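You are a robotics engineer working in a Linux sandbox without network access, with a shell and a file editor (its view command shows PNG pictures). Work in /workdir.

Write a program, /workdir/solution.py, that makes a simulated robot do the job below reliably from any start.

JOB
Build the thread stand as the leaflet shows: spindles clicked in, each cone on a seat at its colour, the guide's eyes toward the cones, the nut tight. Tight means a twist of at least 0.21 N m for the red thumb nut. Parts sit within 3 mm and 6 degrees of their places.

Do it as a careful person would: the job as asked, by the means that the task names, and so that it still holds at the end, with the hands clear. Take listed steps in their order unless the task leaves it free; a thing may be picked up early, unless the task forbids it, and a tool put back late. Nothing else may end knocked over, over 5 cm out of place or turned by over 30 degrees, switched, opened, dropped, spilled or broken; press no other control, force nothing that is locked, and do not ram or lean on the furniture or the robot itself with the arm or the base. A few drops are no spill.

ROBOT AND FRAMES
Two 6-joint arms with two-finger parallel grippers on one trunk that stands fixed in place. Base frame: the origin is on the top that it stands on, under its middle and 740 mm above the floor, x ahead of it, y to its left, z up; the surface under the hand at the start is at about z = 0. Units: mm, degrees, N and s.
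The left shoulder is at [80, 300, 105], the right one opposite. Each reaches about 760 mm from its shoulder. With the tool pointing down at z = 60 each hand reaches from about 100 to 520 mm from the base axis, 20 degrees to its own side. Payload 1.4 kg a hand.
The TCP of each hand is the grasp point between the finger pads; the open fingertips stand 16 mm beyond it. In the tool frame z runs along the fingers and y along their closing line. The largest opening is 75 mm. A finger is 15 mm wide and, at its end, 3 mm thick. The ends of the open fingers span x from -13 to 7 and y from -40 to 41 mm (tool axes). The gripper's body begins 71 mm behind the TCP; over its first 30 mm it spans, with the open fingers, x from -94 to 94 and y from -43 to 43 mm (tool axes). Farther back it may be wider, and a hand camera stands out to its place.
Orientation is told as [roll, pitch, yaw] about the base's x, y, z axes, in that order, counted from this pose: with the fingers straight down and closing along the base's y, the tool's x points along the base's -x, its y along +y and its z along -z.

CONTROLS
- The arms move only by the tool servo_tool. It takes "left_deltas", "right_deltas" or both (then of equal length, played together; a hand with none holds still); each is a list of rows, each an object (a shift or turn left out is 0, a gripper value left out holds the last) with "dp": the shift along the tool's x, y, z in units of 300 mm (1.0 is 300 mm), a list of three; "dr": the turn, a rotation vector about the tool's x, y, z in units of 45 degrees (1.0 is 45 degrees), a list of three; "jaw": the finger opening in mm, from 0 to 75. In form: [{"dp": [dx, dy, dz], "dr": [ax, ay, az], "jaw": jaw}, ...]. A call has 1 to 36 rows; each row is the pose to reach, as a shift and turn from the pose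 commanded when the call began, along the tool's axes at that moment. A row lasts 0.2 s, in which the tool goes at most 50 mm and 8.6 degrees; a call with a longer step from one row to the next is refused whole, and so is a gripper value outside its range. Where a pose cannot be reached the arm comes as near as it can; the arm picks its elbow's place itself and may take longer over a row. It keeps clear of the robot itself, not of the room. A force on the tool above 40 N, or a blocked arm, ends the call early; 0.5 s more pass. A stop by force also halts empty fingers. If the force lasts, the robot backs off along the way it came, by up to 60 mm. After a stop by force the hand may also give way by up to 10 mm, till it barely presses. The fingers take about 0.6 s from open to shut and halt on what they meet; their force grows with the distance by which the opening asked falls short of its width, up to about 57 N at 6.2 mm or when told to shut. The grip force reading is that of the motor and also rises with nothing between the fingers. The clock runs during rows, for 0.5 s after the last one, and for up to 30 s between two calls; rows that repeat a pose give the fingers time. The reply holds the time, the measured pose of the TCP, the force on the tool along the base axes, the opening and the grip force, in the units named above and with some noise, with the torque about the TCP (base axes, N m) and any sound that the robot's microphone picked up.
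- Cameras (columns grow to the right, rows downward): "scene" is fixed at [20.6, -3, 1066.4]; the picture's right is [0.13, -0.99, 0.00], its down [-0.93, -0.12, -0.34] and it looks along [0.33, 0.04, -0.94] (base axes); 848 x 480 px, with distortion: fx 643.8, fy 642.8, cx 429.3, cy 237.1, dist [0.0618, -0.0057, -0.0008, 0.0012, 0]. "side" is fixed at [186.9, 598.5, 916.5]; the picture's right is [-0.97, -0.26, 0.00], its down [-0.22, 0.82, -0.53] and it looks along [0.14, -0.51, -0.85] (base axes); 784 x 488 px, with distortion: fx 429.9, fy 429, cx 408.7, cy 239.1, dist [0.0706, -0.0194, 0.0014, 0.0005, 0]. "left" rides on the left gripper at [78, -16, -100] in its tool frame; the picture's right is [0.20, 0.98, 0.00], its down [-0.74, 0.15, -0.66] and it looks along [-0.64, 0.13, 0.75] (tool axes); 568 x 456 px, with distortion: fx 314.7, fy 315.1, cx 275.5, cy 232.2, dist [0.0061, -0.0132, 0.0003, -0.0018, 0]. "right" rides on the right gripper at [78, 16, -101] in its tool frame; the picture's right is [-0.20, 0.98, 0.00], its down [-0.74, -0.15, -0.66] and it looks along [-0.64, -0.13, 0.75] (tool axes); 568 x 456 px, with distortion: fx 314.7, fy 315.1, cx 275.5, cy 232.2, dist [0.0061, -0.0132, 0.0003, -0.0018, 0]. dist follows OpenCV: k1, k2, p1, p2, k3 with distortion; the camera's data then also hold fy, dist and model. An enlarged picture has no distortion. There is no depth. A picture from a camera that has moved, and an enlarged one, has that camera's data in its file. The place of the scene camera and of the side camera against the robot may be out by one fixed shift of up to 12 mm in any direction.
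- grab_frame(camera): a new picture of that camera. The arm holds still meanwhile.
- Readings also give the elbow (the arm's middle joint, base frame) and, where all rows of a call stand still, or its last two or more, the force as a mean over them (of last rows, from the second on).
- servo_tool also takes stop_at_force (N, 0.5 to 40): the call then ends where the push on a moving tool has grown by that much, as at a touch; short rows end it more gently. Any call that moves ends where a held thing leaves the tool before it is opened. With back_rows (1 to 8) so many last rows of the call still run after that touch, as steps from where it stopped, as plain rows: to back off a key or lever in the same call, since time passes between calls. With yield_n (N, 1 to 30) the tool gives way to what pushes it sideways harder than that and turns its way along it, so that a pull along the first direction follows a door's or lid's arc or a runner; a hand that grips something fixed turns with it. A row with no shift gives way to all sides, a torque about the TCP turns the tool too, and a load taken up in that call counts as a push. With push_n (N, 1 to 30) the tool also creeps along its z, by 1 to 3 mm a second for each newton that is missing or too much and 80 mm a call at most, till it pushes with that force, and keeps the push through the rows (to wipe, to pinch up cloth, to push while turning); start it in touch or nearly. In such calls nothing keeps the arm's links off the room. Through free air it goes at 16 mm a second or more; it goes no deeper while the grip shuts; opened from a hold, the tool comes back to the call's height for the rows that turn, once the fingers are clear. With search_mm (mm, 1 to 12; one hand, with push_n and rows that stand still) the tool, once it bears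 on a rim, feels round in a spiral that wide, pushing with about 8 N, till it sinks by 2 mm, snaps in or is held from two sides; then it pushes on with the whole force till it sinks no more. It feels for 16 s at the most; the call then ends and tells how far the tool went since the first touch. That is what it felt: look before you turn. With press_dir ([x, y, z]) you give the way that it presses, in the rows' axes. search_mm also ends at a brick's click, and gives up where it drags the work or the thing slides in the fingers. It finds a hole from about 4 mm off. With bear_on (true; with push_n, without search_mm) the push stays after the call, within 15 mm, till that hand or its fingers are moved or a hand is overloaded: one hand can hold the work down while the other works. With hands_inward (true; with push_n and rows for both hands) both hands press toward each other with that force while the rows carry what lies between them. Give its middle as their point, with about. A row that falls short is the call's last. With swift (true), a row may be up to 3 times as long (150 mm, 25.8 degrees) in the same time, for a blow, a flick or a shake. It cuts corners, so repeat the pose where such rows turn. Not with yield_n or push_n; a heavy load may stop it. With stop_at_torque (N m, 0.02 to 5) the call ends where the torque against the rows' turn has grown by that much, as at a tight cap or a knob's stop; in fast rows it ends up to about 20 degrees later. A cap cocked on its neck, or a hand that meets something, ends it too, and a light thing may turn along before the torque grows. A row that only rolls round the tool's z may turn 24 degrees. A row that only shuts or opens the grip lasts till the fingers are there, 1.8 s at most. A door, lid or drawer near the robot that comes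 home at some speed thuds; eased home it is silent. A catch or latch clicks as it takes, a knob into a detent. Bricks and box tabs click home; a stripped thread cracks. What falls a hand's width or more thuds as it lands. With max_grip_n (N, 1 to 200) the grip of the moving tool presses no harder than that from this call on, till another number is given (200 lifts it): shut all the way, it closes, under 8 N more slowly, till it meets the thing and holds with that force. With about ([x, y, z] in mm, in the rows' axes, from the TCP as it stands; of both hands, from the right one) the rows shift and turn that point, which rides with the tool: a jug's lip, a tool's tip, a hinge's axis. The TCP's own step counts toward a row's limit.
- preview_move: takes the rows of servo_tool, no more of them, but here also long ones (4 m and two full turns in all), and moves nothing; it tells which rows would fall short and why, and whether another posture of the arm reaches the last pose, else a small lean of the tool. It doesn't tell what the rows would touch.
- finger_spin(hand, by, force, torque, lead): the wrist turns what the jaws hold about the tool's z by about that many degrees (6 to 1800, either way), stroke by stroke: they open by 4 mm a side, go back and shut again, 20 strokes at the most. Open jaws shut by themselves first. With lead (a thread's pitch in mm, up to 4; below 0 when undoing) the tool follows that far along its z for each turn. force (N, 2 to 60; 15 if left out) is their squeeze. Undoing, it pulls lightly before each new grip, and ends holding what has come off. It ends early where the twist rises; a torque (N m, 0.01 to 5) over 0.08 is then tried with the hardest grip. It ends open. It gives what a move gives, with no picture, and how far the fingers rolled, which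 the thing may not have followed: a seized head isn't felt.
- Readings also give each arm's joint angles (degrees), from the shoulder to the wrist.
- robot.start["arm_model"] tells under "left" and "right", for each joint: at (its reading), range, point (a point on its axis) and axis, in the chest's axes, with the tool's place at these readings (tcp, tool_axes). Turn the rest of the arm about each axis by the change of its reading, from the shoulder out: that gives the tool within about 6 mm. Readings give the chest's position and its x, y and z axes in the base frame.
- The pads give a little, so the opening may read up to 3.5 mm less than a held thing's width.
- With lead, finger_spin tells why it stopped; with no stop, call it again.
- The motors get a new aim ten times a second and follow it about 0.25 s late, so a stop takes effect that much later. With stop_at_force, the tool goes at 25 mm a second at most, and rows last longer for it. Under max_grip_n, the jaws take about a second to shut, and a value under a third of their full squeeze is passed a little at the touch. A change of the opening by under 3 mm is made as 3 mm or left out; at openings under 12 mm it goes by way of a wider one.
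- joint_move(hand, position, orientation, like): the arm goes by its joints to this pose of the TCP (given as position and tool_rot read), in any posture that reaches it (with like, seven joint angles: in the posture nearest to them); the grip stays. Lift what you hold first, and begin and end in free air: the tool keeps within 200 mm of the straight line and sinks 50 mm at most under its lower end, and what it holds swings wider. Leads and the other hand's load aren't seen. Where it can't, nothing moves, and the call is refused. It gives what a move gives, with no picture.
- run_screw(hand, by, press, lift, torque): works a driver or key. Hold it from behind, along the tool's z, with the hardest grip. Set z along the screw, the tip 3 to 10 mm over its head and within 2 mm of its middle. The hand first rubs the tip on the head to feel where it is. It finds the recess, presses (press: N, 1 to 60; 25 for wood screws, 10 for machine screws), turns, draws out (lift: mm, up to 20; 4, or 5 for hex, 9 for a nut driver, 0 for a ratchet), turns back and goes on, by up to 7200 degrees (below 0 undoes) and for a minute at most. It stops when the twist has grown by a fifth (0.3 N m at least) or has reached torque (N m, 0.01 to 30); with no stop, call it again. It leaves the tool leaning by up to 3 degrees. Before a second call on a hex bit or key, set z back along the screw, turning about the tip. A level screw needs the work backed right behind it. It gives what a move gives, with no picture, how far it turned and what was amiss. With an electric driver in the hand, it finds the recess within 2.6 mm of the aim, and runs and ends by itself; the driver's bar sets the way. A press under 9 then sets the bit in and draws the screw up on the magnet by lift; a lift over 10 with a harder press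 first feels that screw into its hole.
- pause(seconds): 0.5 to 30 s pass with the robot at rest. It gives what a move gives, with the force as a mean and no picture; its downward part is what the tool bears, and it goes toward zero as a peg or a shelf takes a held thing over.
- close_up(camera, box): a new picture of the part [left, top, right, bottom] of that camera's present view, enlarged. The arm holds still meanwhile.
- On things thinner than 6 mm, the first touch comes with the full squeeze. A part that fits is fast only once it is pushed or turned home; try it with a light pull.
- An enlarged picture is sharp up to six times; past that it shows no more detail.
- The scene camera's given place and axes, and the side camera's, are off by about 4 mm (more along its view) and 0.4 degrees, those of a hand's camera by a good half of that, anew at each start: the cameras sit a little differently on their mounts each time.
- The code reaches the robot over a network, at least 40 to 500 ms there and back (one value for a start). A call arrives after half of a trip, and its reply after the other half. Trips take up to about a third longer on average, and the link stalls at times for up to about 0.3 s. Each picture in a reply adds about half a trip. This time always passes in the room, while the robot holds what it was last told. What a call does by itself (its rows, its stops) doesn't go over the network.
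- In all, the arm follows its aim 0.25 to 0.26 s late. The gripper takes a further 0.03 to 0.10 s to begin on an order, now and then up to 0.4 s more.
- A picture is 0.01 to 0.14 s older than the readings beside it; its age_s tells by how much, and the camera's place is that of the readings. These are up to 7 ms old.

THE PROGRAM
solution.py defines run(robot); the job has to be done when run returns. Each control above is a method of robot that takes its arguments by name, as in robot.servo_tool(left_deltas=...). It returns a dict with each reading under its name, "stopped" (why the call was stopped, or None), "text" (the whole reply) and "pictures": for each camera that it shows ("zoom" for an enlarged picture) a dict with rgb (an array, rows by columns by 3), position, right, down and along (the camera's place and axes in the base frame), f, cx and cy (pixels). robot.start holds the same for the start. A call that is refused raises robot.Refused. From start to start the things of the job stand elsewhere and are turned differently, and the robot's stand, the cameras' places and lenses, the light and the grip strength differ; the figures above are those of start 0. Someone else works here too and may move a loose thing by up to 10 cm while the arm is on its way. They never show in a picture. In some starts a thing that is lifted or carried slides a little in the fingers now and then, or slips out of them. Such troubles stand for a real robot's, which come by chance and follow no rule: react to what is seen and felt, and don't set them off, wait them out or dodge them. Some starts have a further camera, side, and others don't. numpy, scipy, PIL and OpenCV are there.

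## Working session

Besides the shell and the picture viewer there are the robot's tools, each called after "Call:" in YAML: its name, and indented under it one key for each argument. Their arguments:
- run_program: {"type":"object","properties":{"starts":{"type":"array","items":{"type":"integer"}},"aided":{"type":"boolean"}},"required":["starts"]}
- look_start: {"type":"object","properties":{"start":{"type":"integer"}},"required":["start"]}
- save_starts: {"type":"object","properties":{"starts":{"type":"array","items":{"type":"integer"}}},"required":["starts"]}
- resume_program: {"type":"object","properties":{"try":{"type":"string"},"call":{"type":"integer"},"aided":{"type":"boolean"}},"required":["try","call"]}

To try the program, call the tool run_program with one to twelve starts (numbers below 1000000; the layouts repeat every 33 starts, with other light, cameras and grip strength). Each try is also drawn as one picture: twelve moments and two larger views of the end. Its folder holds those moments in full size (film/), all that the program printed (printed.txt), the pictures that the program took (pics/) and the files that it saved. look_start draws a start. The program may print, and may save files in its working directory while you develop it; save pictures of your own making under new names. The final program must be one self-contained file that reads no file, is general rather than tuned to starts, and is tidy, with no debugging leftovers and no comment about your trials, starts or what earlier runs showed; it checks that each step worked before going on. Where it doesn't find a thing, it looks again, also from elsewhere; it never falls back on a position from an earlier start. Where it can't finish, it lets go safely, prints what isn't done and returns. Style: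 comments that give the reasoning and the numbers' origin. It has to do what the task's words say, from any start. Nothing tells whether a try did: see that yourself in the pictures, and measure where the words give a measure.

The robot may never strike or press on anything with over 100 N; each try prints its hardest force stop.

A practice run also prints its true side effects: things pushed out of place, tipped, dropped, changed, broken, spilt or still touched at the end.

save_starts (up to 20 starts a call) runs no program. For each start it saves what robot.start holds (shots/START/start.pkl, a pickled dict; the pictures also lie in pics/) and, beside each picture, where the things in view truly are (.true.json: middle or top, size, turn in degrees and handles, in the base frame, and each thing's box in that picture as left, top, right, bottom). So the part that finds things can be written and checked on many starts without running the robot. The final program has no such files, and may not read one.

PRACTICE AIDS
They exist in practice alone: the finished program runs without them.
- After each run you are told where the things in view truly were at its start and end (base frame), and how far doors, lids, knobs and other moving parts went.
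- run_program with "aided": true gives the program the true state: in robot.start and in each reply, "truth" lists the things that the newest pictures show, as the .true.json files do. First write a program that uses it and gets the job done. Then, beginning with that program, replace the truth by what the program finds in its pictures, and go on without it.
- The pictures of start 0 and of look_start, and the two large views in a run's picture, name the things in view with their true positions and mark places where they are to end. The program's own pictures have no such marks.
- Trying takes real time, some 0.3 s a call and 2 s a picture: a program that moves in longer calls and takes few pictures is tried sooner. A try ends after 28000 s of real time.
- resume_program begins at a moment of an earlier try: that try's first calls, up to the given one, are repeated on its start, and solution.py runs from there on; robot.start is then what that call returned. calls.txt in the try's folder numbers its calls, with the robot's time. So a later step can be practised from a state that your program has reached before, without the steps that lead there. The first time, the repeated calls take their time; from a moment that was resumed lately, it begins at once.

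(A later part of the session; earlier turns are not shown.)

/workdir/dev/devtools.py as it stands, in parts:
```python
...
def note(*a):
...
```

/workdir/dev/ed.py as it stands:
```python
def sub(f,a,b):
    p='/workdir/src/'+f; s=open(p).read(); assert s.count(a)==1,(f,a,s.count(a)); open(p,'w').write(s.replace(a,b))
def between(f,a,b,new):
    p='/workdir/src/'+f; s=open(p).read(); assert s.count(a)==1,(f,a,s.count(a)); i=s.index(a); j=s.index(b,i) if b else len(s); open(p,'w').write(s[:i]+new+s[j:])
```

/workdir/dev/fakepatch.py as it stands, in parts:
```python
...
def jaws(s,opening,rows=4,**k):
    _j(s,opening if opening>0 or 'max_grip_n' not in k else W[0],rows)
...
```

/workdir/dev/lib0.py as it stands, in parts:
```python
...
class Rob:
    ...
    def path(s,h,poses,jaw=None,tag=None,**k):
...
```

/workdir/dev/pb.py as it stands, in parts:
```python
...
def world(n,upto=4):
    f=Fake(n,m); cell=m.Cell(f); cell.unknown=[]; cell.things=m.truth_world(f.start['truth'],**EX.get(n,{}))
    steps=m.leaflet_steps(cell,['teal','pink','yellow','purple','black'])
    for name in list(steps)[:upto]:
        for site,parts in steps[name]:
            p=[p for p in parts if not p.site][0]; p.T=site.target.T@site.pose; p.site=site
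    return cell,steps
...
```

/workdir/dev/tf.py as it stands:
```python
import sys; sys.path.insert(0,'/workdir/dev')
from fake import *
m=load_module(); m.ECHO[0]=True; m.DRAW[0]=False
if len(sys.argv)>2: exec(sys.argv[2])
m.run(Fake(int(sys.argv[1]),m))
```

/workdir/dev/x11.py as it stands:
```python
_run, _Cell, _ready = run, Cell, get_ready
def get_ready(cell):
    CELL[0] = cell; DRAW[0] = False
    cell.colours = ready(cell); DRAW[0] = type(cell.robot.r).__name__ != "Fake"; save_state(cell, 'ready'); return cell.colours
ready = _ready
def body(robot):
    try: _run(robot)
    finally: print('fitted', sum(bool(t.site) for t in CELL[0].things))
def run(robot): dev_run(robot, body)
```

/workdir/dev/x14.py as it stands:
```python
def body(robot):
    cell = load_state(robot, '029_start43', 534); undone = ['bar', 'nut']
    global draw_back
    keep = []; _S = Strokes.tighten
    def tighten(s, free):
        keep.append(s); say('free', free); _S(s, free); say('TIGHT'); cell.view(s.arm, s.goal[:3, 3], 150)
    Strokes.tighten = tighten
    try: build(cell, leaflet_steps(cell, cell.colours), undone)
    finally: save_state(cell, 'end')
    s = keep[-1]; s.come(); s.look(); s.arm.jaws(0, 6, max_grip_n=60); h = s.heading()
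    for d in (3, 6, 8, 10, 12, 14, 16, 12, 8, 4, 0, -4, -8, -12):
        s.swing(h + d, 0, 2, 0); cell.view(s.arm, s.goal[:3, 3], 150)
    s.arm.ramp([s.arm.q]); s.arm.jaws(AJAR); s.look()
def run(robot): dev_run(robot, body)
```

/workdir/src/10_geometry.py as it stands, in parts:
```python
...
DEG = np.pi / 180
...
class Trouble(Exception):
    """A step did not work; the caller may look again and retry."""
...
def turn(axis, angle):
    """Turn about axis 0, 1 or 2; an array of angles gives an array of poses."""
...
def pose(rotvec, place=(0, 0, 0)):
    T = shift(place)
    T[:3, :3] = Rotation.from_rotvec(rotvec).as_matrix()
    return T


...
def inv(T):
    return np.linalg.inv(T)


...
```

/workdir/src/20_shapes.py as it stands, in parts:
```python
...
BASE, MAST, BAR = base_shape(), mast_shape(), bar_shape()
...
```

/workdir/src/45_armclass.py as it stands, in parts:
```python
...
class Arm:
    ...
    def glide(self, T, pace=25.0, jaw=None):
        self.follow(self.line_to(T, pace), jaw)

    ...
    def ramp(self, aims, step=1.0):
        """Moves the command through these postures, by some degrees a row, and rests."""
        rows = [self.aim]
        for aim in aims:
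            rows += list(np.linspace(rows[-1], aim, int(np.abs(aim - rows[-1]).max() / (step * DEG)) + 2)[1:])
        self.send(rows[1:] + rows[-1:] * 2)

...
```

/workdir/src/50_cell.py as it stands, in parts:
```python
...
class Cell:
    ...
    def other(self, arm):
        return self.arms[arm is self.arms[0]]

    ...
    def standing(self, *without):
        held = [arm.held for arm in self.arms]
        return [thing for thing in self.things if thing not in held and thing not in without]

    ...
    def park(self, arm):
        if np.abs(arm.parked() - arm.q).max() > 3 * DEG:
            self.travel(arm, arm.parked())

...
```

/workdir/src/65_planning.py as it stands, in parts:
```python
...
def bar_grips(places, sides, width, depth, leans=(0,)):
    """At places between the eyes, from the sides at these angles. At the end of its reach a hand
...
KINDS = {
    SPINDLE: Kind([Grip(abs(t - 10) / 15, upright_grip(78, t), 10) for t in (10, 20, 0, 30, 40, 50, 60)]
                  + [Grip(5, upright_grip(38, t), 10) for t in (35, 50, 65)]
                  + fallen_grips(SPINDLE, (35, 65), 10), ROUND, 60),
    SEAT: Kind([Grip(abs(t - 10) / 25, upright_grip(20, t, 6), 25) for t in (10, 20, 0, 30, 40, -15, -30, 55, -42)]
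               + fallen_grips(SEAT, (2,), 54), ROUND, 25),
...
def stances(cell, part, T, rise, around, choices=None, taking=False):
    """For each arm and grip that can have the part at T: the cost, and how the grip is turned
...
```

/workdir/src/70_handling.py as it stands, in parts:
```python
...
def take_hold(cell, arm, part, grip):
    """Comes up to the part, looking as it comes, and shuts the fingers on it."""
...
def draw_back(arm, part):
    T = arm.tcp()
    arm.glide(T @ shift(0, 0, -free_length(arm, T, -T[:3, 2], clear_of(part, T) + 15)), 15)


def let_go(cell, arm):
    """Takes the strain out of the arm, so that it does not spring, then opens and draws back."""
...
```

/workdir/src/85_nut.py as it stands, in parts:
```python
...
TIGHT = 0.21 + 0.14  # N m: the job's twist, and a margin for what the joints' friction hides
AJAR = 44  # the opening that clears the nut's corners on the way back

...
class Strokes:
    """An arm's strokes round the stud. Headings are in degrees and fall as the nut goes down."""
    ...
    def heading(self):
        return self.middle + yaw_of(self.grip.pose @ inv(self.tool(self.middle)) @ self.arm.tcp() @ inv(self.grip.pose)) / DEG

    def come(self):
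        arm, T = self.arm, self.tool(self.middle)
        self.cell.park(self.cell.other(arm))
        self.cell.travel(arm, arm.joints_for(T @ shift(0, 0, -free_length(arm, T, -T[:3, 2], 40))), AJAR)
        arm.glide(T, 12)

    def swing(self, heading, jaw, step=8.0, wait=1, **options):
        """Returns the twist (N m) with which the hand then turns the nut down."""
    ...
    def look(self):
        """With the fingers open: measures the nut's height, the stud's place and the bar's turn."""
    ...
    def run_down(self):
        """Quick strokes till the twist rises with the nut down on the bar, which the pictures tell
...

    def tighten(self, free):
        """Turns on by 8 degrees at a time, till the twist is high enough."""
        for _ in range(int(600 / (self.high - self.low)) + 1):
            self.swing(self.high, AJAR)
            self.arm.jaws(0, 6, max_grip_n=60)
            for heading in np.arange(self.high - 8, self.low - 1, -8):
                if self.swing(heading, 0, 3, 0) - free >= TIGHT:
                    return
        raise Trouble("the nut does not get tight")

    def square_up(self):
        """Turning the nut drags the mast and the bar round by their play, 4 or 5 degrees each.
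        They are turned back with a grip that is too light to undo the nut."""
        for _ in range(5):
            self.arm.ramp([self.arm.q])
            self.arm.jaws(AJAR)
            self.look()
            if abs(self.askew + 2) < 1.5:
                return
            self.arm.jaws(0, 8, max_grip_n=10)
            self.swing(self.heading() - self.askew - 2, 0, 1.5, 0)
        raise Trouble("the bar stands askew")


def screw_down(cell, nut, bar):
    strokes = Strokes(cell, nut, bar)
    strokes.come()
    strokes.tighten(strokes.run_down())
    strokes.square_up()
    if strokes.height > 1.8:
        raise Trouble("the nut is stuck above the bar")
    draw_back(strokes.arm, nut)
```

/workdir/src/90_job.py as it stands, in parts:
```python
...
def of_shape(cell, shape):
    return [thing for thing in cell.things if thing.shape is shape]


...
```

```bash
cd /workdir; f(){ grep -v -E '^\s|^<run_path|^$' $1; }; f runs/030_start43/notes.txt | awk '!/swing/ || substr($1,2,3)+0>690' | sed -n '/PLAN bar/,$p' | sed -E 's/ +/ /g' | cut -c1-235
```

```text
[534] PLAN bar 5.39 [('left', 20, 25)]
[538] truth base [246. 100. 20.] yaw 4.0; mast [242. 140. 103.] yaw 4.0; bar [511. 431. 19.] yaw 97.0;
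[538] inspect <bar [491.6 431. 13.7] lean 3.5 yaw 97.5 sup 0.83/174> rot[0.18 0.09 0.02] mm[ 0.68 -1.75 0.88] ov_001.jpg
[540] truth base [246. 100. 20.] yaw 4.0; mast [242. 140. 103.] yaw 4.0; bar [511. 431. 19.] yaw 97.0;
[540] inspect <bar [491.9 431.9 13.8] lean 3.7 yaw 97.6 sup 0.87/172> rot[0.25 0. 0.1 ] mm[0.29 0.9 0.04] ov_002.jpg
[543] at grip rot[-0.01 -0.14 -0.05] mm[0.69 0.47 0.01]
[544] shut 18.90 58.9 rot[ 0.02 -0.3 -0.11] mm[1.4 0.65 0.34]
[545] lifted 18.90 [-3.8 -0.8 -2.4]
[550] truth base [246. 100. 20.] yaw 4.0; mast [242. 140. 103.] yaw 4.0; bar [243. 129. 217.] yaw 4.0;
[551] truth base [246. 100. 20.] yaw 4.0; mast [242. 140. 103.] yaw 4.0; bar [243. 129. 217.] yaw 4.0;
[551] work <bar [235.7 143. 212.1] lean 0.7 yaw 4.3 sup 0.91/288> <mast [236.5 142.1 6.3] lean 0.1 yaw 4.0 sup 0.92/136> rot[ 0.41 0.3 -0.03] mm[ 0.12 0.18 -0.86] rot[ 0.02 0.05 -0.16] mm[0.27 0.01 0.23] ov_003.jpg
[555] lined up rot[ 0.13 0.1 -0.61] mm[-0.3 -0.32 -1.72]
[556] truth base [246. 100. 20.] yaw 4.0; mast [242. 140. 103.] yaw 4.0; bar [243. 127. 207.] yaw 3.0;
[557] truth base [246. 100. 20.] yaw 4.0; mast [242. 140. 103.] yaw 4.0; bar [243. 127. 207.] yaw 3.0;
[557] work <bar [236.4 141.7 201.5] lean 0.1 yaw 3.4 sup 0.83/196> <mast [236.3 142.2 6. ] lean 0.1 yaw 3.9 sup 0.91/78> rot[-0.07 -0.12 -0.01] mm[ 0.07 -0.03 -0.03] rot[-0.03 0.05 -0.24] mm[ 0.07 0.05 -0.02] ov_004.jpg
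[559] lined up rot[ 0.23 -0.05 -0.54] mm[-0.07 -0.14 -1.59]
[560] enter [ 0.11 1.04 -5.19] [ 1.2 -1.4 2.3]
[562] truth base [246. 100. 20.] yaw 4.0; mast [242. 140. 103.] yaw 4.0; bar [243. 128. 195.] yaw 4.0;
[563] truth base [246. 100. 20.] yaw 4.0; mast [242. 140. 103.] yaw 4.0; bar [243. 128. 195.] yaw 4.0;
[563] work <bar [235.5 142.3 189.3] lean 0.4 yaw 4.0 sup 0.92/252> <mast [236.3 142. 6.2] lean 0.1 yaw 3.9 sup 0.95/87> rot[ 0.16 -0.01 -0. ] mm[ 0. -0.02 0.08] rot[-0.08 0.03 -0.23] mm[ 0.05 -0.15 0.14] ov_005.jpg
[564] lined up rot[ 0.11 0.13 -0.07] mm[-0.18 0.17 -0.26]
[565] truth base [246. 100. 20.] yaw 4.0; mast [242. 140. 103.] yaw 4.0; bar [243. 128. 192.] yaw 4.0;
[566] truth base [246. 100. 20.] yaw 4.0; mast [242. 140. 103.] yaw 4.0; bar [243. 128. 192.] yaw 4.0;
[566] work <bar [236.2 142.4 186.9] lean 0.3 yaw 3.9 sup 0.90/206> <mast [236.3 142.5 6.5] lean 0.1 yaw 4.0 sup 0.97/97> rot[-0.17 0.05 0.04] mm[-0.04 -0.01 -0.08] rot[ 0.13 -0.03 -0.2 ] mm[0.02 0.33 0.48] ov_006.jpg
[566] lined up rot[-0.27 0.25 -0.06] mm[ 0.01 0.3 -0.68]
[567] enter [ 0.09 -0.44 -6.59] [ 1.3 -1.5 1.4]
[568] lower [-0.13 -0.11 -0.27] [ 2.4 -1.7 1.9]
[569] down rot[-0.02 0.2 -0.21] mm[-0.33 -0.04 -0.76] [-0.5 -0.1 3.3]
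[573] truth base [246. 100. 20.] yaw 4.0; mast [242. 140. 103.] yaw 4.0; bar [243. 128. 177.] yaw 4.0;
[573] measure <bar [236.3 141.9 171.7] lean 0.5 yaw 3.7 sup 0.92/164> <mast [236.6 141.8 6.3] lean 0.1 yaw 4.1 sup 0.93/52> rot[ 0.45 0.14 -0.43] mm[0.07 0.23 0.36] ov_007.jpg
[575] STATE bar clock 1238
[575] PLAN nut 2.07 [('left', 30, 26)]
[579] truth base [246. 100. 20.] yaw 4.0; mast [242. 140. 103.] yaw 4.0; bar [243. 128. 177.] yaw 4.0;
[579] inspect <nut [451.6 -36.5 -1.5] lean 0.3 yaw -2.5 sup 0.95/75> rot[0.25 0.08 0. ] mm[-1.3 -0.74 -1.87] ov_008.jpg
[581] truth base [246. 100. 20.] yaw 4.0; mast [242. 140. 103.] yaw 4.0; bar [243. 128. 177.] yaw 4.0;
[581] inspect <nut [458.2 -36.7 -1.3] lean 0.3 yaw -2.5 sup 0.06/5> rot[ 0. -0.01 -0. ] mm[ 6.58 -0.18 0.15] ov_009.jpg
[581] TROUBLE the nut is not where it was y", line 2429, in fit_part
[587] truth base [246. 100. 20.] yaw 4.0; mast [242. 140. 103.] yaw 4.0; bar [243. 128. 177.] yaw 4.0;
[589] truth base [246. 100. 20.] yaw 4.0; mast [242. 140. 103.] yaw 4.0; bar [243. 128. 177.] yaw 4.0;
[591] truth base [246. 100. 20.] yaw 4.0; mast [242. 140. 103.] yaw 4.0; bar [243. 128. 177.] yaw 4.0;
[593] truth base [246. 100. 20.] yaw 4.0; mast [242. 140. 103.] yaw 4.0; bar [243. 128. 177.] yaw 4.0;
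[597] truth base [246. 100. 20.] yaw 4.0; mast [242. 140. 103.] yaw 4.0; bar [243. 128. 177.] yaw 4.0;
[599] truth base [246. 100. 20.] yaw 4.0; mast [242. 140. 103.] yaw 4.0; bar [243. 128. 177.] yaw 4.0;
[601] truth base [246. 100. 20.] yaw 4.0; mast [242. 140. 103.] yaw 4.0; bar [243. 128. 177.] yaw 4.0;
[602] candidate <nut [507.7 -43.4 0.5] lean 0.0 yaw 5.8 sup 0.96/532> 0.88 0.84
[602] candidate <nut [508.7 -45.8 16.5] lean 180.0 yaw 179.9 sup 0.36/258> 0.83 0.65
[602] candidate <nut [511. -47.7 15.4] lean 90.0 yaw -166.3 sup 0.44/240> 0.83 0.48
[602] candidate <nut [502.7 -54.8 15.2] lean 90.0 yaw -100.0 sup 0.31/205> 0.83 0.44
[602] REFOUND <nut [507.7 -43.4 0.5] lean 0.0 yaw 5.8 sup 0.96/532> [56.06 -6.94 1.96] ov_010.jpg
[602] PLAN nut 3.12 [('right', 30, 38)]
[604] truth base [246. 100. 20.] yaw 4.0; mast [242. 140. 103.] yaw 4.0; bar [243. 128. 177.] yaw 4.0;
[604] inspect <nut [507.7 -42.8 -0.2] lean 0.2 yaw 5.8 sup 0.99/74> rot[-0.11 0.11 -0. ] mm[ 0.09 0.63 -0.67] ov_011.jpg
[606] truth base [246. 100. 20.] yaw 4.0; mast [242. 140. 103.] yaw 4.0; bar [243. 128. 177.] yaw 4.0;
[606] inspect <nut [508. -42.6 -0.2] lean 0.1 yaw 5.8 sup 0.96/68> rot[ 0.03 -0.02 -0. ] mm[0.25 0.21 0.01] ov_012.jpg
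[608] at grip rot[ 0.62 -0.12 0.25] mm[0.03 0.78 2.1 ]
[609] shut 28.80 34.5 rot[ 1. -0.37 0.29] mm[1.3 2.3 2.47]
[610] lifted 28.80 [-1.3 -0.4 -2.6]
[612] truth base [246. 100. 20.] yaw 4.0; mast [242. 140. 103.] yaw 4.0; bar [243. 128. 177.] yaw 4.0;
[612] work <nut [237.4 142.4 204. ] lean 0.5 yaw 19.3 sup 0.84/67> <mast [236.6 141.8 5.9] lean 0.1 yaw 3.8 sup 0.89/51> rot[ 0.19 -0.29 0.07] mm[0.39 0.79 0.67] rot[ 0.09 0.01 -0.36] mm[ 0.39 -0.35 -0.16] ov_013.jpg
[614] lined up rot[ 0.19 0.02 -0.39] mm[-0.11 -0.36 -0.54]
[615] truth base [246. 100. 20.] yaw 4.0; mast [242. 140. 103.] yaw 4.0; bar [243. 128. 177.] yaw 4.0;
[615] work <nut [236.6 141.2 202.4] lean 0.3 yaw 18.4 sup 0.86/69> <mast [236.7 141.6 5.8] lean 0.2 yaw 4.2 sup 0.84/26> rot[ 0.01 -0.02 0.01] mm[-0.03 0.01 -0.01] rot[ 0.18 0.01 -0. ] mm[ 0.42 -0.54 -0.23] ov_014.jpg
[615] lined up rot[ 0.11 0.01 -0.75] mm[-0.15 0.15 -0.48]
[616] enter [-0.22 -0.19 -9.2 ] [2. 4.9 4.4]
[622] STATE nut clock 1349
[622] strokes right 17.50 107.50 [ 60.03 34.2 41.87 76.61 -30.85 -47.69]
[626] truth base [246. 100. 20.] yaw 4.0; mast [243. 140. 103.] yaw 1.0; bar [243. 127. 177.] yaw 2.0;
[626] nut <nut [236.8 141.7 189.5] lean 0.3 yaw 1.8 sup 0.85/77> <bar [236.7 141.6 170.8] lean 0.1 yaw 1.8 sup 0.80/203> [0.1 0.1 6.65] ov_015.jpg
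[648] truth base [246. 100. 20.] yaw 4.0; mast [243. 140. 103.] yaw 0.0; bar [242. 127. 177.] yaw -6.0;
[648] nut <nut [236.9 141.2 187.2] lean 0.3 yaw -5.4 sup 0.87/79> <bar [236.9 141. 171. ] lean 0.1 yaw -5.4 sup 0.79/187> [-0.04 0.17 4.16] ov_016.jpg
[670] truth base [246. 100. 20.] yaw 4.0; mast [243. 140. 103.] yaw 0.0; bar [241. 127. 177.] yaw -6.0;
[670] nut <nut [236.8 141. 184.9] lean 0.2 yaw -5.9 sup 0.85/78> <bar [236.8 140.9 171.3] lean 0.2 yaw -5.9 sup 0.77/173> [-0.06 0.14 1.65] ov_017.jpg
[680] | stopped in row 4 (right hand): the torque grew by the amount asked; the commanded pose is now the measured one
[683] truth base [246. 100. 20.] yaw 4.0; mast [243. 140. 103.] yaw 3.0; bar [243. 127. 177.] yaw -1.0;
[683] nut <nut [236.8 140.6 184. ] lean 0.3 yaw -0.4 sup 0.86/79> <bar [236.9 140.4 171.3] lean 0.2 yaw -0.4 sup 0.76/176> [-0.14 0.22 0.72] ov_018.jpg
[683] free 0.11543161096576687
[687] TIGHT
[688] truth base [246. 100. 20.] yaw 4.0; mast [242. 140. 103.] yaw -1.0; bar [241. 127. 177.] yaw -4.0;
[691] truth base [246. 100. 20.] yaw 4.0; mast [243. 140. 103.] yaw 0.0; bar [242. 127. 177.] yaw -3.0;
[691] nut <nut [236.6 140.9 183.9] lean 0.3 yaw -2.6 sup 0.86/78> <bar [236.6 140.9 171.1] lean 0.4 yaw -2.6 sup 0.79/144> [-0.02 0.11 0.79] ov_019.jpg
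[693] swing 98.16 0 -0.06 [ 0.09 -0.08 -0.04] [-3.2 -4.1 0.4] 27.60 rot[ 0.25 -0.08 -0. ] mm[-1.14 0.56 0.58]
[696] truth base [246. 100. 20.] yaw 4.0; mast [243. 140. 103.] yaw 5.0; bar [243. 127. 177.] yaw 1.0;
[696] nut <nut [236.6 141.2 184. ] lean 0.2 yaw 1.8 sup 0.87/79> <bar [236.6 141.2 171.2] lean 0.5 yaw 1.8 sup 0.77/140> [-0.06 0.09 0.79] ov_020.jpg
[697] STATE end clock 1589
[700] truth base [246. 100. 20.] yaw 4.0; mast [243. 140. 103.] yaw 5.0; bar [243. 127. 177.] yaw 1.0;
[700] nut <nut [236.4 141.7 183.3] lean 0.3 yaw 1.8 sup 0.89/81> <bar [236.6 141.5 170.6] lean 0.3 yaw 1.8 sup 0.75/180> [-0.24 0.23 0.74] ov_021.jpg
[702] swing 64.23 0 -0.20 [ 0.13 0.08 -0.2 ] [-1.3 -2.4 0.8] 27.60 rot[0.41 0.21 0. ] mm[-0.59 0.67 1.36]
[703] truth base [246. 100. 20.] yaw 4.0; mast [243. 141. 103.] yaw 7.0; bar [244. 129. 177.] yaw 4.0;
[704] swing 66.07 0 -0.48 [ 0.18 -0.06 -0.47] [-2.6 -4. 0.1] 27.60 rot[0.22 0.37 0. ] mm[ 0.53 -0.94 1.57]
[705] truth base [246. 100. 20.] yaw 4.0; mast [243. 141. 103.] yaw 9.0; bar [245. 128. 177.] yaw 5.0;
[706] swing 67.78 0 -0.45 [ 0.14 -0.03 -0.43] [-3.1 -2.9 -0.6] 27.60 rot[0.18 0.35 0. ] mm[ 0.43 -1.18 1.42]
[707] truth base [246. 100. 20.] yaw 4.0; mast [243. 140. 103.] yaw 9.0; bar [245. 128. 177.] yaw 5.0;
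[708] swing 70.12 0 -0.45 [ 0.14 -0.04 -0.43] [-3.1 -3.7 -0.2] 27.30 rot[-0.06 0.37 -0. ] mm[ 0.24 -1.05 1.45]
[709] truth base [246. 100. 20.] yaw 4.0; mast [243. 140. 103.] yaw 9.0; bar [245. 128. 177.] yaw 5.0;
[710] swing 72.10 0 -0.41 [ 0.01 -0.02 -0.4 ] [-2.4 -1. 1.5] 27.30 rot[-0.13 0.29 -0. ] mm[ 0.22 -1.11 1.48]
[711] truth base [246. 100. 20.] yaw 4.0; mast [243. 140. 103.] yaw 9.0; bar [245. 128. 177.] yaw 5.0;
[712] swing 74.23 0 -0.40 [-0.03 -0.06 -0.39] [-2. -1.4 1.5] 27.30 rot[-0.07 0.35 -0. ] mm[ 0.2 -1. 1.32]
[713] truth base [246. 100. 20.] yaw 4.0; mast [243. 140. 103.] yaw 9.0; bar [245. 128. 177.] yaw 5.0;
[714] swing 76.36 0 -0.40 [-0.03 -0.05 -0.38] [-3.2 -3.1 -0.5] 27.30 rot[-0.05 0.34 -0. ] mm[ 0.09 -1.16 1.29]
[715] truth base [246. 100. 20.] yaw 4.0; mast [243. 140. 103.] yaw 9.0; bar [245. 128. 177.] yaw 5.0;
[716] swing 74.02 0 0.04 [-0.08 0.1 0.03] [2.6 4. 3.1] 27.30 rot[0.17 0.39 0. ] mm[ 0.29 -0.38 1.76]
[717] truth base [246. 100. 20.] yaw 4.0; mast [243. 141. 103.] yaw 7.0; bar [244. 129. 177.] yaw 4.0;
[718] swing 70.09 0 0.04 [-0.01 0.06 0.03] [1.6 2.1 1.5] 27.00 rot[0.19 0.31 0. ] mm[0.34 0.29 1.74]
[719] truth base [246. 100. 20.] yaw 4.0; mast [243. 141. 103.] yaw 5.0; bar [243. 129. 177.] yaw 2.0;
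[720] swing 66.34 0 0.09 [-0.07 0.07 0.08] [2.1 3.6 3.2] 27.00 rot[0.4 0.43 0. ] mm[0.77 0.01 1.82]
[721] truth base [246. 100. 20.] yaw 4.0; mast [243. 141. 103.] yaw 1.0; bar [243. 129. 177.] yaw -2.0;
[722] swing 63.13 0 0.26 [0.11 0.08 0.25] [ 0.9 -0.3 1.4] 26.70 rot[ 0.4 -0.07 0. ] mm[-0.57 -0.37 1.65]
[723] truth base [246. 100. 20.] yaw 4.0; mast [243. 141. 103.] yaw 0.0; bar [242. 128. 177.] yaw -4.0;
[724] swing 60.08 0 0.45 [0.19 0.07 0.43] [-0.2 -5.4 -3.1] 26.70 rot[ 0.12 -0.24 -0. ] mm[-0.81 -0.52 1.58]
[725] truth base [246. 100. 20.] yaw 4.0; mast [242. 140. 103.] yaw -1.0; bar [241. 128. 177.] yaw -4.0;
[726] swing 56.29 0 0.49 [0.12 0.12 0.46] [ 0.3 -6.2 -2.4] 26.70 rot[-0.23 -0.34 0. ] mm[-1.28 -0.34 1.69]
[727] truth base [246. 100. 20.] yaw 4.0; mast [242. 140. 103.] yaw -1.0; bar [241. 128. 177.] yaw -4.0;
[728] swing 52.59 0 0.51 [0.04 0.12 0.5 ] [-0.4 -3.3 0.7] 26.70 rot[-0.23 -0.21 0. ] mm[-0.67 -0.47 1.71]
[729] truth base [246. 100. 20.] yaw 4.0; mast [243. 140. 103.] yaw -1.0; bar [242. 128. 177.] yaw -4.0;
[732] truth base [246. 100. 20.] yaw 4.0; mast [243. 140. 103.] yaw 0.0; bar [242. 127. 177.] yaw -3.0;
[732] nut <nut [236.7 141.7 183.8] lean 0.1 yaw -2.7 sup 0.89/81> <bar [236.8 141.6 171. ] lean 0.2 yaw -2.7 sup 0.71/173> [-0.1 0.12 0.8 ] ov_022.jpg
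```

```bash
cd /workdir
cat dev/pb.py; cat dev/fakepatch.py; cat src/60_calibrate.py
```

```text
import sys,pickle,time; sys.path.insert(0,'/workdir/dev')
from fake import *
m=load_module(); np=m.np; m.DRAW[0]=False
EX=pickle.load(open('/workdir/dev/extra.pkl','rb'))
def world(n,upto=4):
    f=Fake(n,m); cell=m.Cell(f); cell.unknown=[]; cell.things=m.truth_world(f.start['truth'],**EX.get(n,{}))
    steps=m.leaflet_steps(cell,['teal','pink','yellow','purple','black'])
    for name in list(steps)[:upto]:
        for site,parts in steps[name]:
            p=[p for p in parts if not p.site][0]; p.T=site.target.T@site.pose; p.site=site
    return cell,steps
if __name__=='__main__':
  for n in map(int,sys.argv[1:]):
    for upto in (0,1,2,4):
        cell,steps=world(n,upto); (site,(bar,)),=steps['bar']
        mv=m.bar_moves(cell,bar,bar.T,40,(0,-10,10,-20,20))
        print(n,upto,EX.get(n),[(x.arm.name[0],round(x.cost,1),x.grip.width,round(x.grip.pose[0,3])) for x in mv][:6])
    mv=m.bar_moves(cell,bar,site.target.T@site.pose,46); print('  goal',[(x.arm.name[0],round(x.cost,1),x.grip.width,round(x.grip.pose[0,3])) for x in mv])
def _insp(cell,arm,part,reach): pass
m.inspect=_insp
_j=m.Arm.jaws
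def jaws(s,opening,rows=4,**k):
    _j(s,opening if opening>0 or 'max_grip_n' not in k else W[0],rows)
W=[10]; m.Arm.jaws=jaws
_p=m.take_hold
def take_hold(cell,arm,part,G): W[0]=G.width; _p(cell,arm,part,G)
m.take_hold=take_hold
m.sight_work=lambda cell,eyes,target,*a: target
_c=m.click_home
def click_home(arm,goal):
    arm.cell.robot.r.state['text']='heard: snap'; _c(arm,goal); arm.cell.robot.r.state['text']=''
m.click_home=click_home
m.measure=lambda cell,arm,part,site:0
def look(s): s.height=0; s.askew=-2
m.Strokes.look=look
m.Strokes.tighten=lambda s,free:None
m.save_state=lambda *a:None
def get_ready(cell):
    import glob
    n=int(sys.argv[1]); m.rise_from_start(cell); cell.unknown=[]
    extra=pickle.load(open('/workdir/dev/extra.pkl','rb')).get(n%33,{})
    cell.things=m.truth_world(cell.robot.start['truth'],**extra); return list(m.THREADS[:2])+['yellow','purple','black']
m.ready=get_ready
_t=m.Cell.travel
def travel(cell,arm,goal,opening=None):
    try: _t(cell,arm,goal,opening)
    except m.Trouble as e:
        if 'no free way' in str(e):
            np=m.np; print('NOWAY',arm.name,(arm.q/m.DEG).round(),(goal/m.DEG).round(),'held',arm.held and arm.held.name,'other',(cell.other(arm).q/m.DEG).round())
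            for d in list(m.itertools.islice(cell.detours(arm,goal),6)):
                rows=cell.rows_through(arm,[arm.q,*d,goal]); print('NOWAY  ',cell.room(arm,np.vstack([arm.q,rows]),opening).round().astype(int).tolist())
        raise
m.Cell.travel=travel


# ----------------------------------------------------------------------------------------------
# Calibration. Each arm looks at the stand's base from several postures. The base's edges tell
# where the camera truly was, and the arm's model is fitted to that.
# ----------------------------------------------------------------------------------------------
def rise_from_start(cell):
    """Straight up, tipping outward as the wrist needs it, and then to the parking places."""
    for arm in cell.arms:
        arm.take_up_command()
        arm.glide(shift(arm.tcp()[:3, 3] + 160 * UP) @ tool_turn(arm.q[0], 35 * DEG), 35)
        cell.park(arm)


def sight_base(cell, arm, base, doubt):
    """One picture's measure of the base, which may appear up to doubt mm off its place."""
    view = cell.view(arm)
    seen = base.at(base.T)
    if doubt > 4:
        sweep([view], seen, turn(2, np.arange(-6, 6.1, 1.5) * DEG * doubt / 50), doubt, doubt / 10)
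    for reach in (max(doubt / 6, 4), 3):
        seen.cov = spread(seen.T, (4, 4, 3), (10, 10, 15))
        fit([view], [seen], reach, cell.things[1:])
    note("base sighting", arm.name, [view], [seen], twist_between(base.T, seen.T))
    if seen.support < 0.6 or seen.seen < 120:
        return None
    # The model itself is good to about 0.08 degrees and 0.35 mm.
    cov = seen.posterior + spread(seen.T, [0.08] * 3, [0.35] * 3)
    return arm.q, arm.way, inv(view.camera.T) @ seen.T, np.linalg.cholesky(inv(cov)).T


def fit_model(sightings, base, guess):
    """Fits the errors of the arms, and the base's place on the table. Returns the misfits."""
    arms = [arm for arm in sightings if sightings[arm]]
    data = {arm: [np.array(column) for column in zip(*sightings[arm])] for arm in arms}

    def unpack(x):
        T = nudged(guess, np.array([0, 0, DEG * x[2], 10 * x[0], 10 * x[1], 0]))
        return T, ERRORS[:, 0] + ERRORS[:, 1] * x[3:].reshape(len(arms), -1)

    def misfit(x):
        T, errors = unpack(x)
        parts = []
        for arm, e in zip(arms, errors):
            q, way, seen, weight = data[arm]
            twists = twist_between(T, arm.frames(q, way, e)[-1] @ arm.lens_mount(e) @ seen)
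            parts.append(np.einsum("nij,nj->ni", weight, twists).ravel())
        return np.concatenate([*parts, x])

    start = np.concatenate([np.zeros(3), *((arm.errors - ERRORS[:, 0]) / ERRORS[:, 1] for arm in arms)])
    result = least_squares(misfit, start, loss="soft_l1", f_scale=3, max_nfev=25)
    base.T, errors = unpack(result.x)
    for arm, e in zip(arms, errors):
        arm.errors = e
    return np.linalg.norm(result.fun[:-len(start)].reshape(-1, 6), axis=1)


def calibrate(cell, base, sightings, guess, count, distance, elevation):
    """Takes count more sightings with each arm, from postures unlike those so far."""
    marks = BASE.creases[::8, :3]
    for arm in cell.arms:
        postures = cell.outlooks(arm, base.middle(), distance, elevation, count=40000)[:800]
        visited, wanted = [entry[0] for entry in sightings[arm]], len(sightings[arm]) + count
        for _ in range(2 * count):
            novelty = np.min([np.linalg.norm(postures - q, axis=1) for q in visited or [arm.q]], 0)
            if len(sightings[arm]) == wanted or not cell.go_and_look(
                    arm, postures, apply(base.T, marks), cell.things[1:], -3 * novelty * bool(visited), 0.7):
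                break
            visited.append(arm.q)
            sighting = sight_base(cell, arm, base, (50, 40, 30, 20, 12)[min(len(sightings[arm]), 4)])
            if sighting:
                sightings[arm].append(sighting)
                note("model", arm.name, arm.q / DEG, fit_model(sightings, base, guess)[-1])
        if len(sightings[arm]) < wanted - 2:
            raise Trouble(f"the {arm.name} camera does not show the base clearly")
        cell.park(arm)
```

```bash
cd /workdir; python3 - <<'E'
import sys; sys.path.insert(0,'/workdir/dev')
from ed import *
sub('85_nut.py','''    def tighten(self, free):''','''    def slacken(self):
        """Undoes the nut by 70 degrees, which frees the bar; each stroke loses 8 to the mast's play."""
        for _ in range(int(np.ceil(70 / (self.high - self.low - 8)))):
            self.swing(self.low, AJAR)
            self.swing(self.high, 0, max_grip_n=60)
        self.swing(self.middle, AJAR)
        self.look()

    def tighten(self, free):''')
sub('85_nut.py','''        """Turning the nut drags the mast and the bar round by their play, 4 or 5 degrees each.
        They are turned back with a grip that is too light to undo the nut."""''','''        """Turning the nut drags the mast round by its play, and the clamped bar with it. They are
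        turned back with a grip that is too light to undo the nut."""''')
sub('85_nut.py','''            if abs(self.askew + 2) < 1.5:
                return
            self.arm.jaws(0, 8, max_grip_n=10)
            self.swing(self.heading() - self.askew - 2, 0, 1.5, 0)
        raise Trouble("the bar stands askew")
''','''            if abs(self.askew) < 2.5 + attempt / 2:
                return
            self.arm.jaws(0, 8, max_grip_n=10)
            self.swing(self.heading() - 0.7 * self.askew, 0, 1.5, 0)
        raise Trouble("the bar stands askew")
''')
sub('85_nut.py','''        for _ in range(5):
            self.arm.ramp([self.arm.q])''','''        for attempt in range(5):
            self.arm.ramp([self.arm.q])''')
between('85_nut.py','def screw_down(',None,'''def turn_bar(cell, bar, degrees):
    """Takes the bar beside the nut and turns it on the mast."""
    grips = bar_grips((-108, -36, 36, 108), (0,), 20, 12) + KINDS[BAR].grips
    options = stances(cell, bar, bar.T, 0, cell.standing(bar), itertools.product(cell.arms, grips), True)
    note("PLAN turn bar", degrees, sorted(round(cost, 1) for cost, _ in options.values())[:3])
    for arm, grip in sorted(options, key=lambda option: options[option][0])[:1]:
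        cell.park(cell.other(arm))
        take_hold(cell, arm, bar, grip)
        try:
            arm.glide(bar.T @ turn(2, degrees * DEG) @ inv(arm.in_hand), 4)
        finally:
            let_go(cell, arm)


def screw_down(cell, nut, bar):
    strokes = Strokes(cell, nut, bar)
    strokes.come()
    free = strokes.run_down()
    # The strokes jog the loose bar round to the end of its play, all of 6 degrees, so it is set
    # square on the mast before it is clamped. Undoing leaves the mast at its own end of play.
    strokes.slacken()
    if abs(strokes.askew - MAST_PLAY) > 2:
        draw_back(strokes.arm, nut)
        with contextlib.suppress(Trouble):
            turn_bar(cell, bar, MAST_PLAY - strokes.askew)
        strokes.come()
        strokes.look()
    strokes.tighten(free)
    strokes.square_up()
    if strokes.height > 1.8:
        raise Trouble("the nut is stuck above the bar")
    draw_back(strokes.arm, nut)
''')
sub('85_nut.py','''AJAR = 44''','''MAST_PLAY = 4  # degrees each way, for 14 mm in a socket of 15
AJAR = 44''')
E
python3 dev/build.py dev/xlib.py dev/x11.py; cat > /tmp/w/b.py <<'E'
import sys; sys.path.insert(0,'/workdir/dev')
from pb import *
for n in range(33):
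    if n==5: continue
    cell,steps=world(n,6); bar,=m.of_shape(cell,m.BAR); t=time.time()
    grips = m.bar_grips((-108, -36, 36, 108), (0,), 20, 12) + m.KINDS[m.BAR].grips
    o=m.stances(cell, bar, bar.T, 0, cell.standing(bar), m.itertools.product(cell.arms, grips), True)
    k=min(o,key=lambda k:o[k][0]) if o else None
    print(n,len(o),k and (round(o[k][0],1),k[0].name[0],k[1].width,round(k[1].pose[0,3])),round(time.time()-t),end=' | ')
E
python3 /tmp/w/b.py; echo; python3 - <<'E'
import re,glob,numpy as np
for f in sorted(glob.glob('/workdir/runs/02[3-9]*/notes.txt')):
    o=[]
    for l in open(f):
        m=re.match(r'\[(\d+)\] work <([a-z ]+) .*?rot\[(.*?)\] mm\[(.*?)\]',l)
        if m:
            r,t=(np.array(x.split(),float) for x in m.groups()[2:])
            if np.linalg.norm(r)>1.5 or np.linalg.norm(t)>2.5: o.append((m[1],m[2],r.round(1).tolist(),t.round(1).tolist()))
    print(f[14:26],o)
E
```

```text
0 55 (np.float64(2.0), 'l', 20, -42) 1 | 1 30 (np.float64(1.0), 'l', 20, -42) 1 | 2 56 (np.float64(1.5), 'r', 20, -42) 1 | 3 8 (np.float64(1.1), 'l', 20, 42) 1 | 4 54 (np.float64(2.1), 'l', 20, -42) 1 | 6 49 (np.float64(2.1), 'l', 20, -42) 1 | 7 50 (np.float64(2.3), 'l', 20, -114) 1 | 8 42 (np.float64(1.1), 'r', 20, 42) 1 | 9 45 (np.float64(2.4), 'r', 20, -103) 1 | 10 36 (np.float64(1.4), 'l', 20, 104) 1 | 11 21 (np.float64(1.1), 'l', 20, 42) 1 | 12 27 (np.float64(2.0), 'l', 20, -114) 1 | 13 21 (np.float64(1.1), 'l', 20, 42) 1 | 14 42 (np.float64(3.9), 'r', 12, -32) 1 | 15 51 (np.float64(2.1), 'l', 20, -42) 1 | 16 26 (np.float64(1.2), 'l', 20, 42) 1 | 17 39 (np.float64(4.0), 'r', 12, -32) 1 | 18 41 (np.float64(1.8), 'r', 20, -104) 1 | 19 57 (np.float64(1.3), 'l', 20, -42) 1 | 20 39 (np.float64(1.3), 'r', 20, -104) 1 | 21 26 (np.float64(1.0), 'l', 20,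 -42) 1 | 22 8 (np.float64(1.4), 'r', 20, 104) 1 | 23 51 (np.float64(2.5), 'r', 20, 42) 1 | 24 19 (np.float64(1.2), 'l', 20, -42) 1 | 25 51 (np.float64(1.9), 'l', 20, -42) 1 | 26 38 (np.float64(1.4), 'r', 20, -104) 1 | 27 52 (np.float64(2.0), 'l', 20, -42) 1 | 28 39 (np.float64(1.3), 'r', 20, -104) 1 | 29 44 (np.float64(1.4), 'l', 20, 42) 1 | 30 46 (np.float64(1.4), 'l', 20, 104) 1 | 31 43 (np.float64(1.3), 'r', 20, -104) 1 | 32 22 (np.float64(1.2), 'l', 20, 42) 1 | 
023_start13/ []
023_start16/ []
023_start22/ []
023_start27/ []
023_start29/ []
023_start34/ []
024_start26/ []
024_start3/n []
025_start1/n [('587', 'nut', [0.6, -0.1, -0.2], [-1.1, 1.8, 1.3])]
025_start2/n [('138', 'spindle', [0.1, 0.1, -0.0], [1.0, 1.3, -2.1]), ('171', 'spindle', [-0.1, 0.6, -0.0], [0.8, 1.1, -2.3]), ('196', 'spindle', [-0.1, 0.3, -0.0], [0.4, 1.2, -2.5])]
026_start0/n []
027_start0/n []
028_start0/n []
028_start33/ []
029_start40/ []
029_start41/ [('208', 'spindle', [0.1, -0.2, -0.0], [2.1, 0.5, -1.6]), ('237', 'spindle', [0.1, -0.0, -0.0], [1.6, 1.0, -2.3])]
029_start43/ [('514', 'mast', [-1.7, 0.2, -0.0], [-0.4, -1.7, 8.3])]
029_start49/ [('203', 'spindle', [0.3, -0.3, -0.0], [1.6, 1.7, -1.0]), ('233', 'spindle', [0.2, 0.0, -0.0], [1.1, 2.1, -1.4])]
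```

```bash
cd /workdir; ls; wc -l src/*; cat dev/dry.sh dev/dryall.sh dev/build.py
```

```text
__pycache__
dev
pics
runs
shots
solution.py
src
start0
   160 src/10_geometry.py
   216 src/20_shapes.py
   243 src/30_vision.py
    74 src/40_arm.py
   197 src/45_armclass.py
   228 src/50_cell.py
   244 src/55_finding.py
    76 src/60_calibrate.py
   300 src/65_planning.py
   181 src/70_handling.py
   160 src/80_fitting.py
   179 src/85_nut.py
    84 src/88_mending.py
   154 src/90_job.py
  2496 total
#!/bin/bash
# dry.sh xN.py [start]
cd /workdir; python3 dev/build.py dev/xlib.py dev/$1; cd /tmp/w
python3 /workdir/dev/tf.py ${2:-0} "exec(open('/workdir/dev/fakepatch.py').read())" > dry.txt 2>&1
grep -E "^\[[0-9]+\] PLAN|^calls" dry.txt | cut -c1-160; grep -A30 -m1 Traceback dry.txt | grep -vE '^\s+(\^|~)' | head -14 | cut -c1-200
#!/bin/bash
# dryall.sh starts...
cd /workdir; python3 dev/build.py dev/xlib.py dev/x11.py; cd /tmp/w
printf '%s\n' "$@" | xargs -P2 -I{} sh -c 'mkdir -p d{}; cd d{}; OMP_NUM_THREADS=1 python3 /workdir/dev/tf.py {} "exec(open(\"/workdir/dev/fakepatch.py\").read())" > dry.txt 2>&1'
for n in "$@"; do echo "$n: $(grep -E '^\[[0-9]+\] (PLAN|strokes)' d$n/dry.txt | sed -E "s/^\[[0-9]+\] PLAN //; s/(teal|pink|yellow|purple|black) cone/c/; s/spindle/sp/; s/seat/se/; s/\('(.)[a-z]*', [0-9]+, ([0-9]+)\)/\1\2/g; s/([0-9]\.[0-9])[0-9]/\1/g; s/[][]//g; s/^[0-9]+ (strokes .)[a-z]* ([0-9.]+) ([0-9.]+).*/\1 \2 \3/" | tr '\n' '|') $(grep -E '^(Trouble|fitted|Giving|calls|[A-Za-z]*Error)' d$n/dry.txt | cut -c1-90 | uniq | tr '\n' ' ')"; done
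import sys,glob
src=''.join(open(f).read() for f in sorted(glob.glob('/workdir/src/*.py')))
extra=''.join(open(f).read() for f in ['/workdir/dev/devtools.py']+sys.argv[1:])
open('/workdir/solution.py','w').write(src+extra)
```

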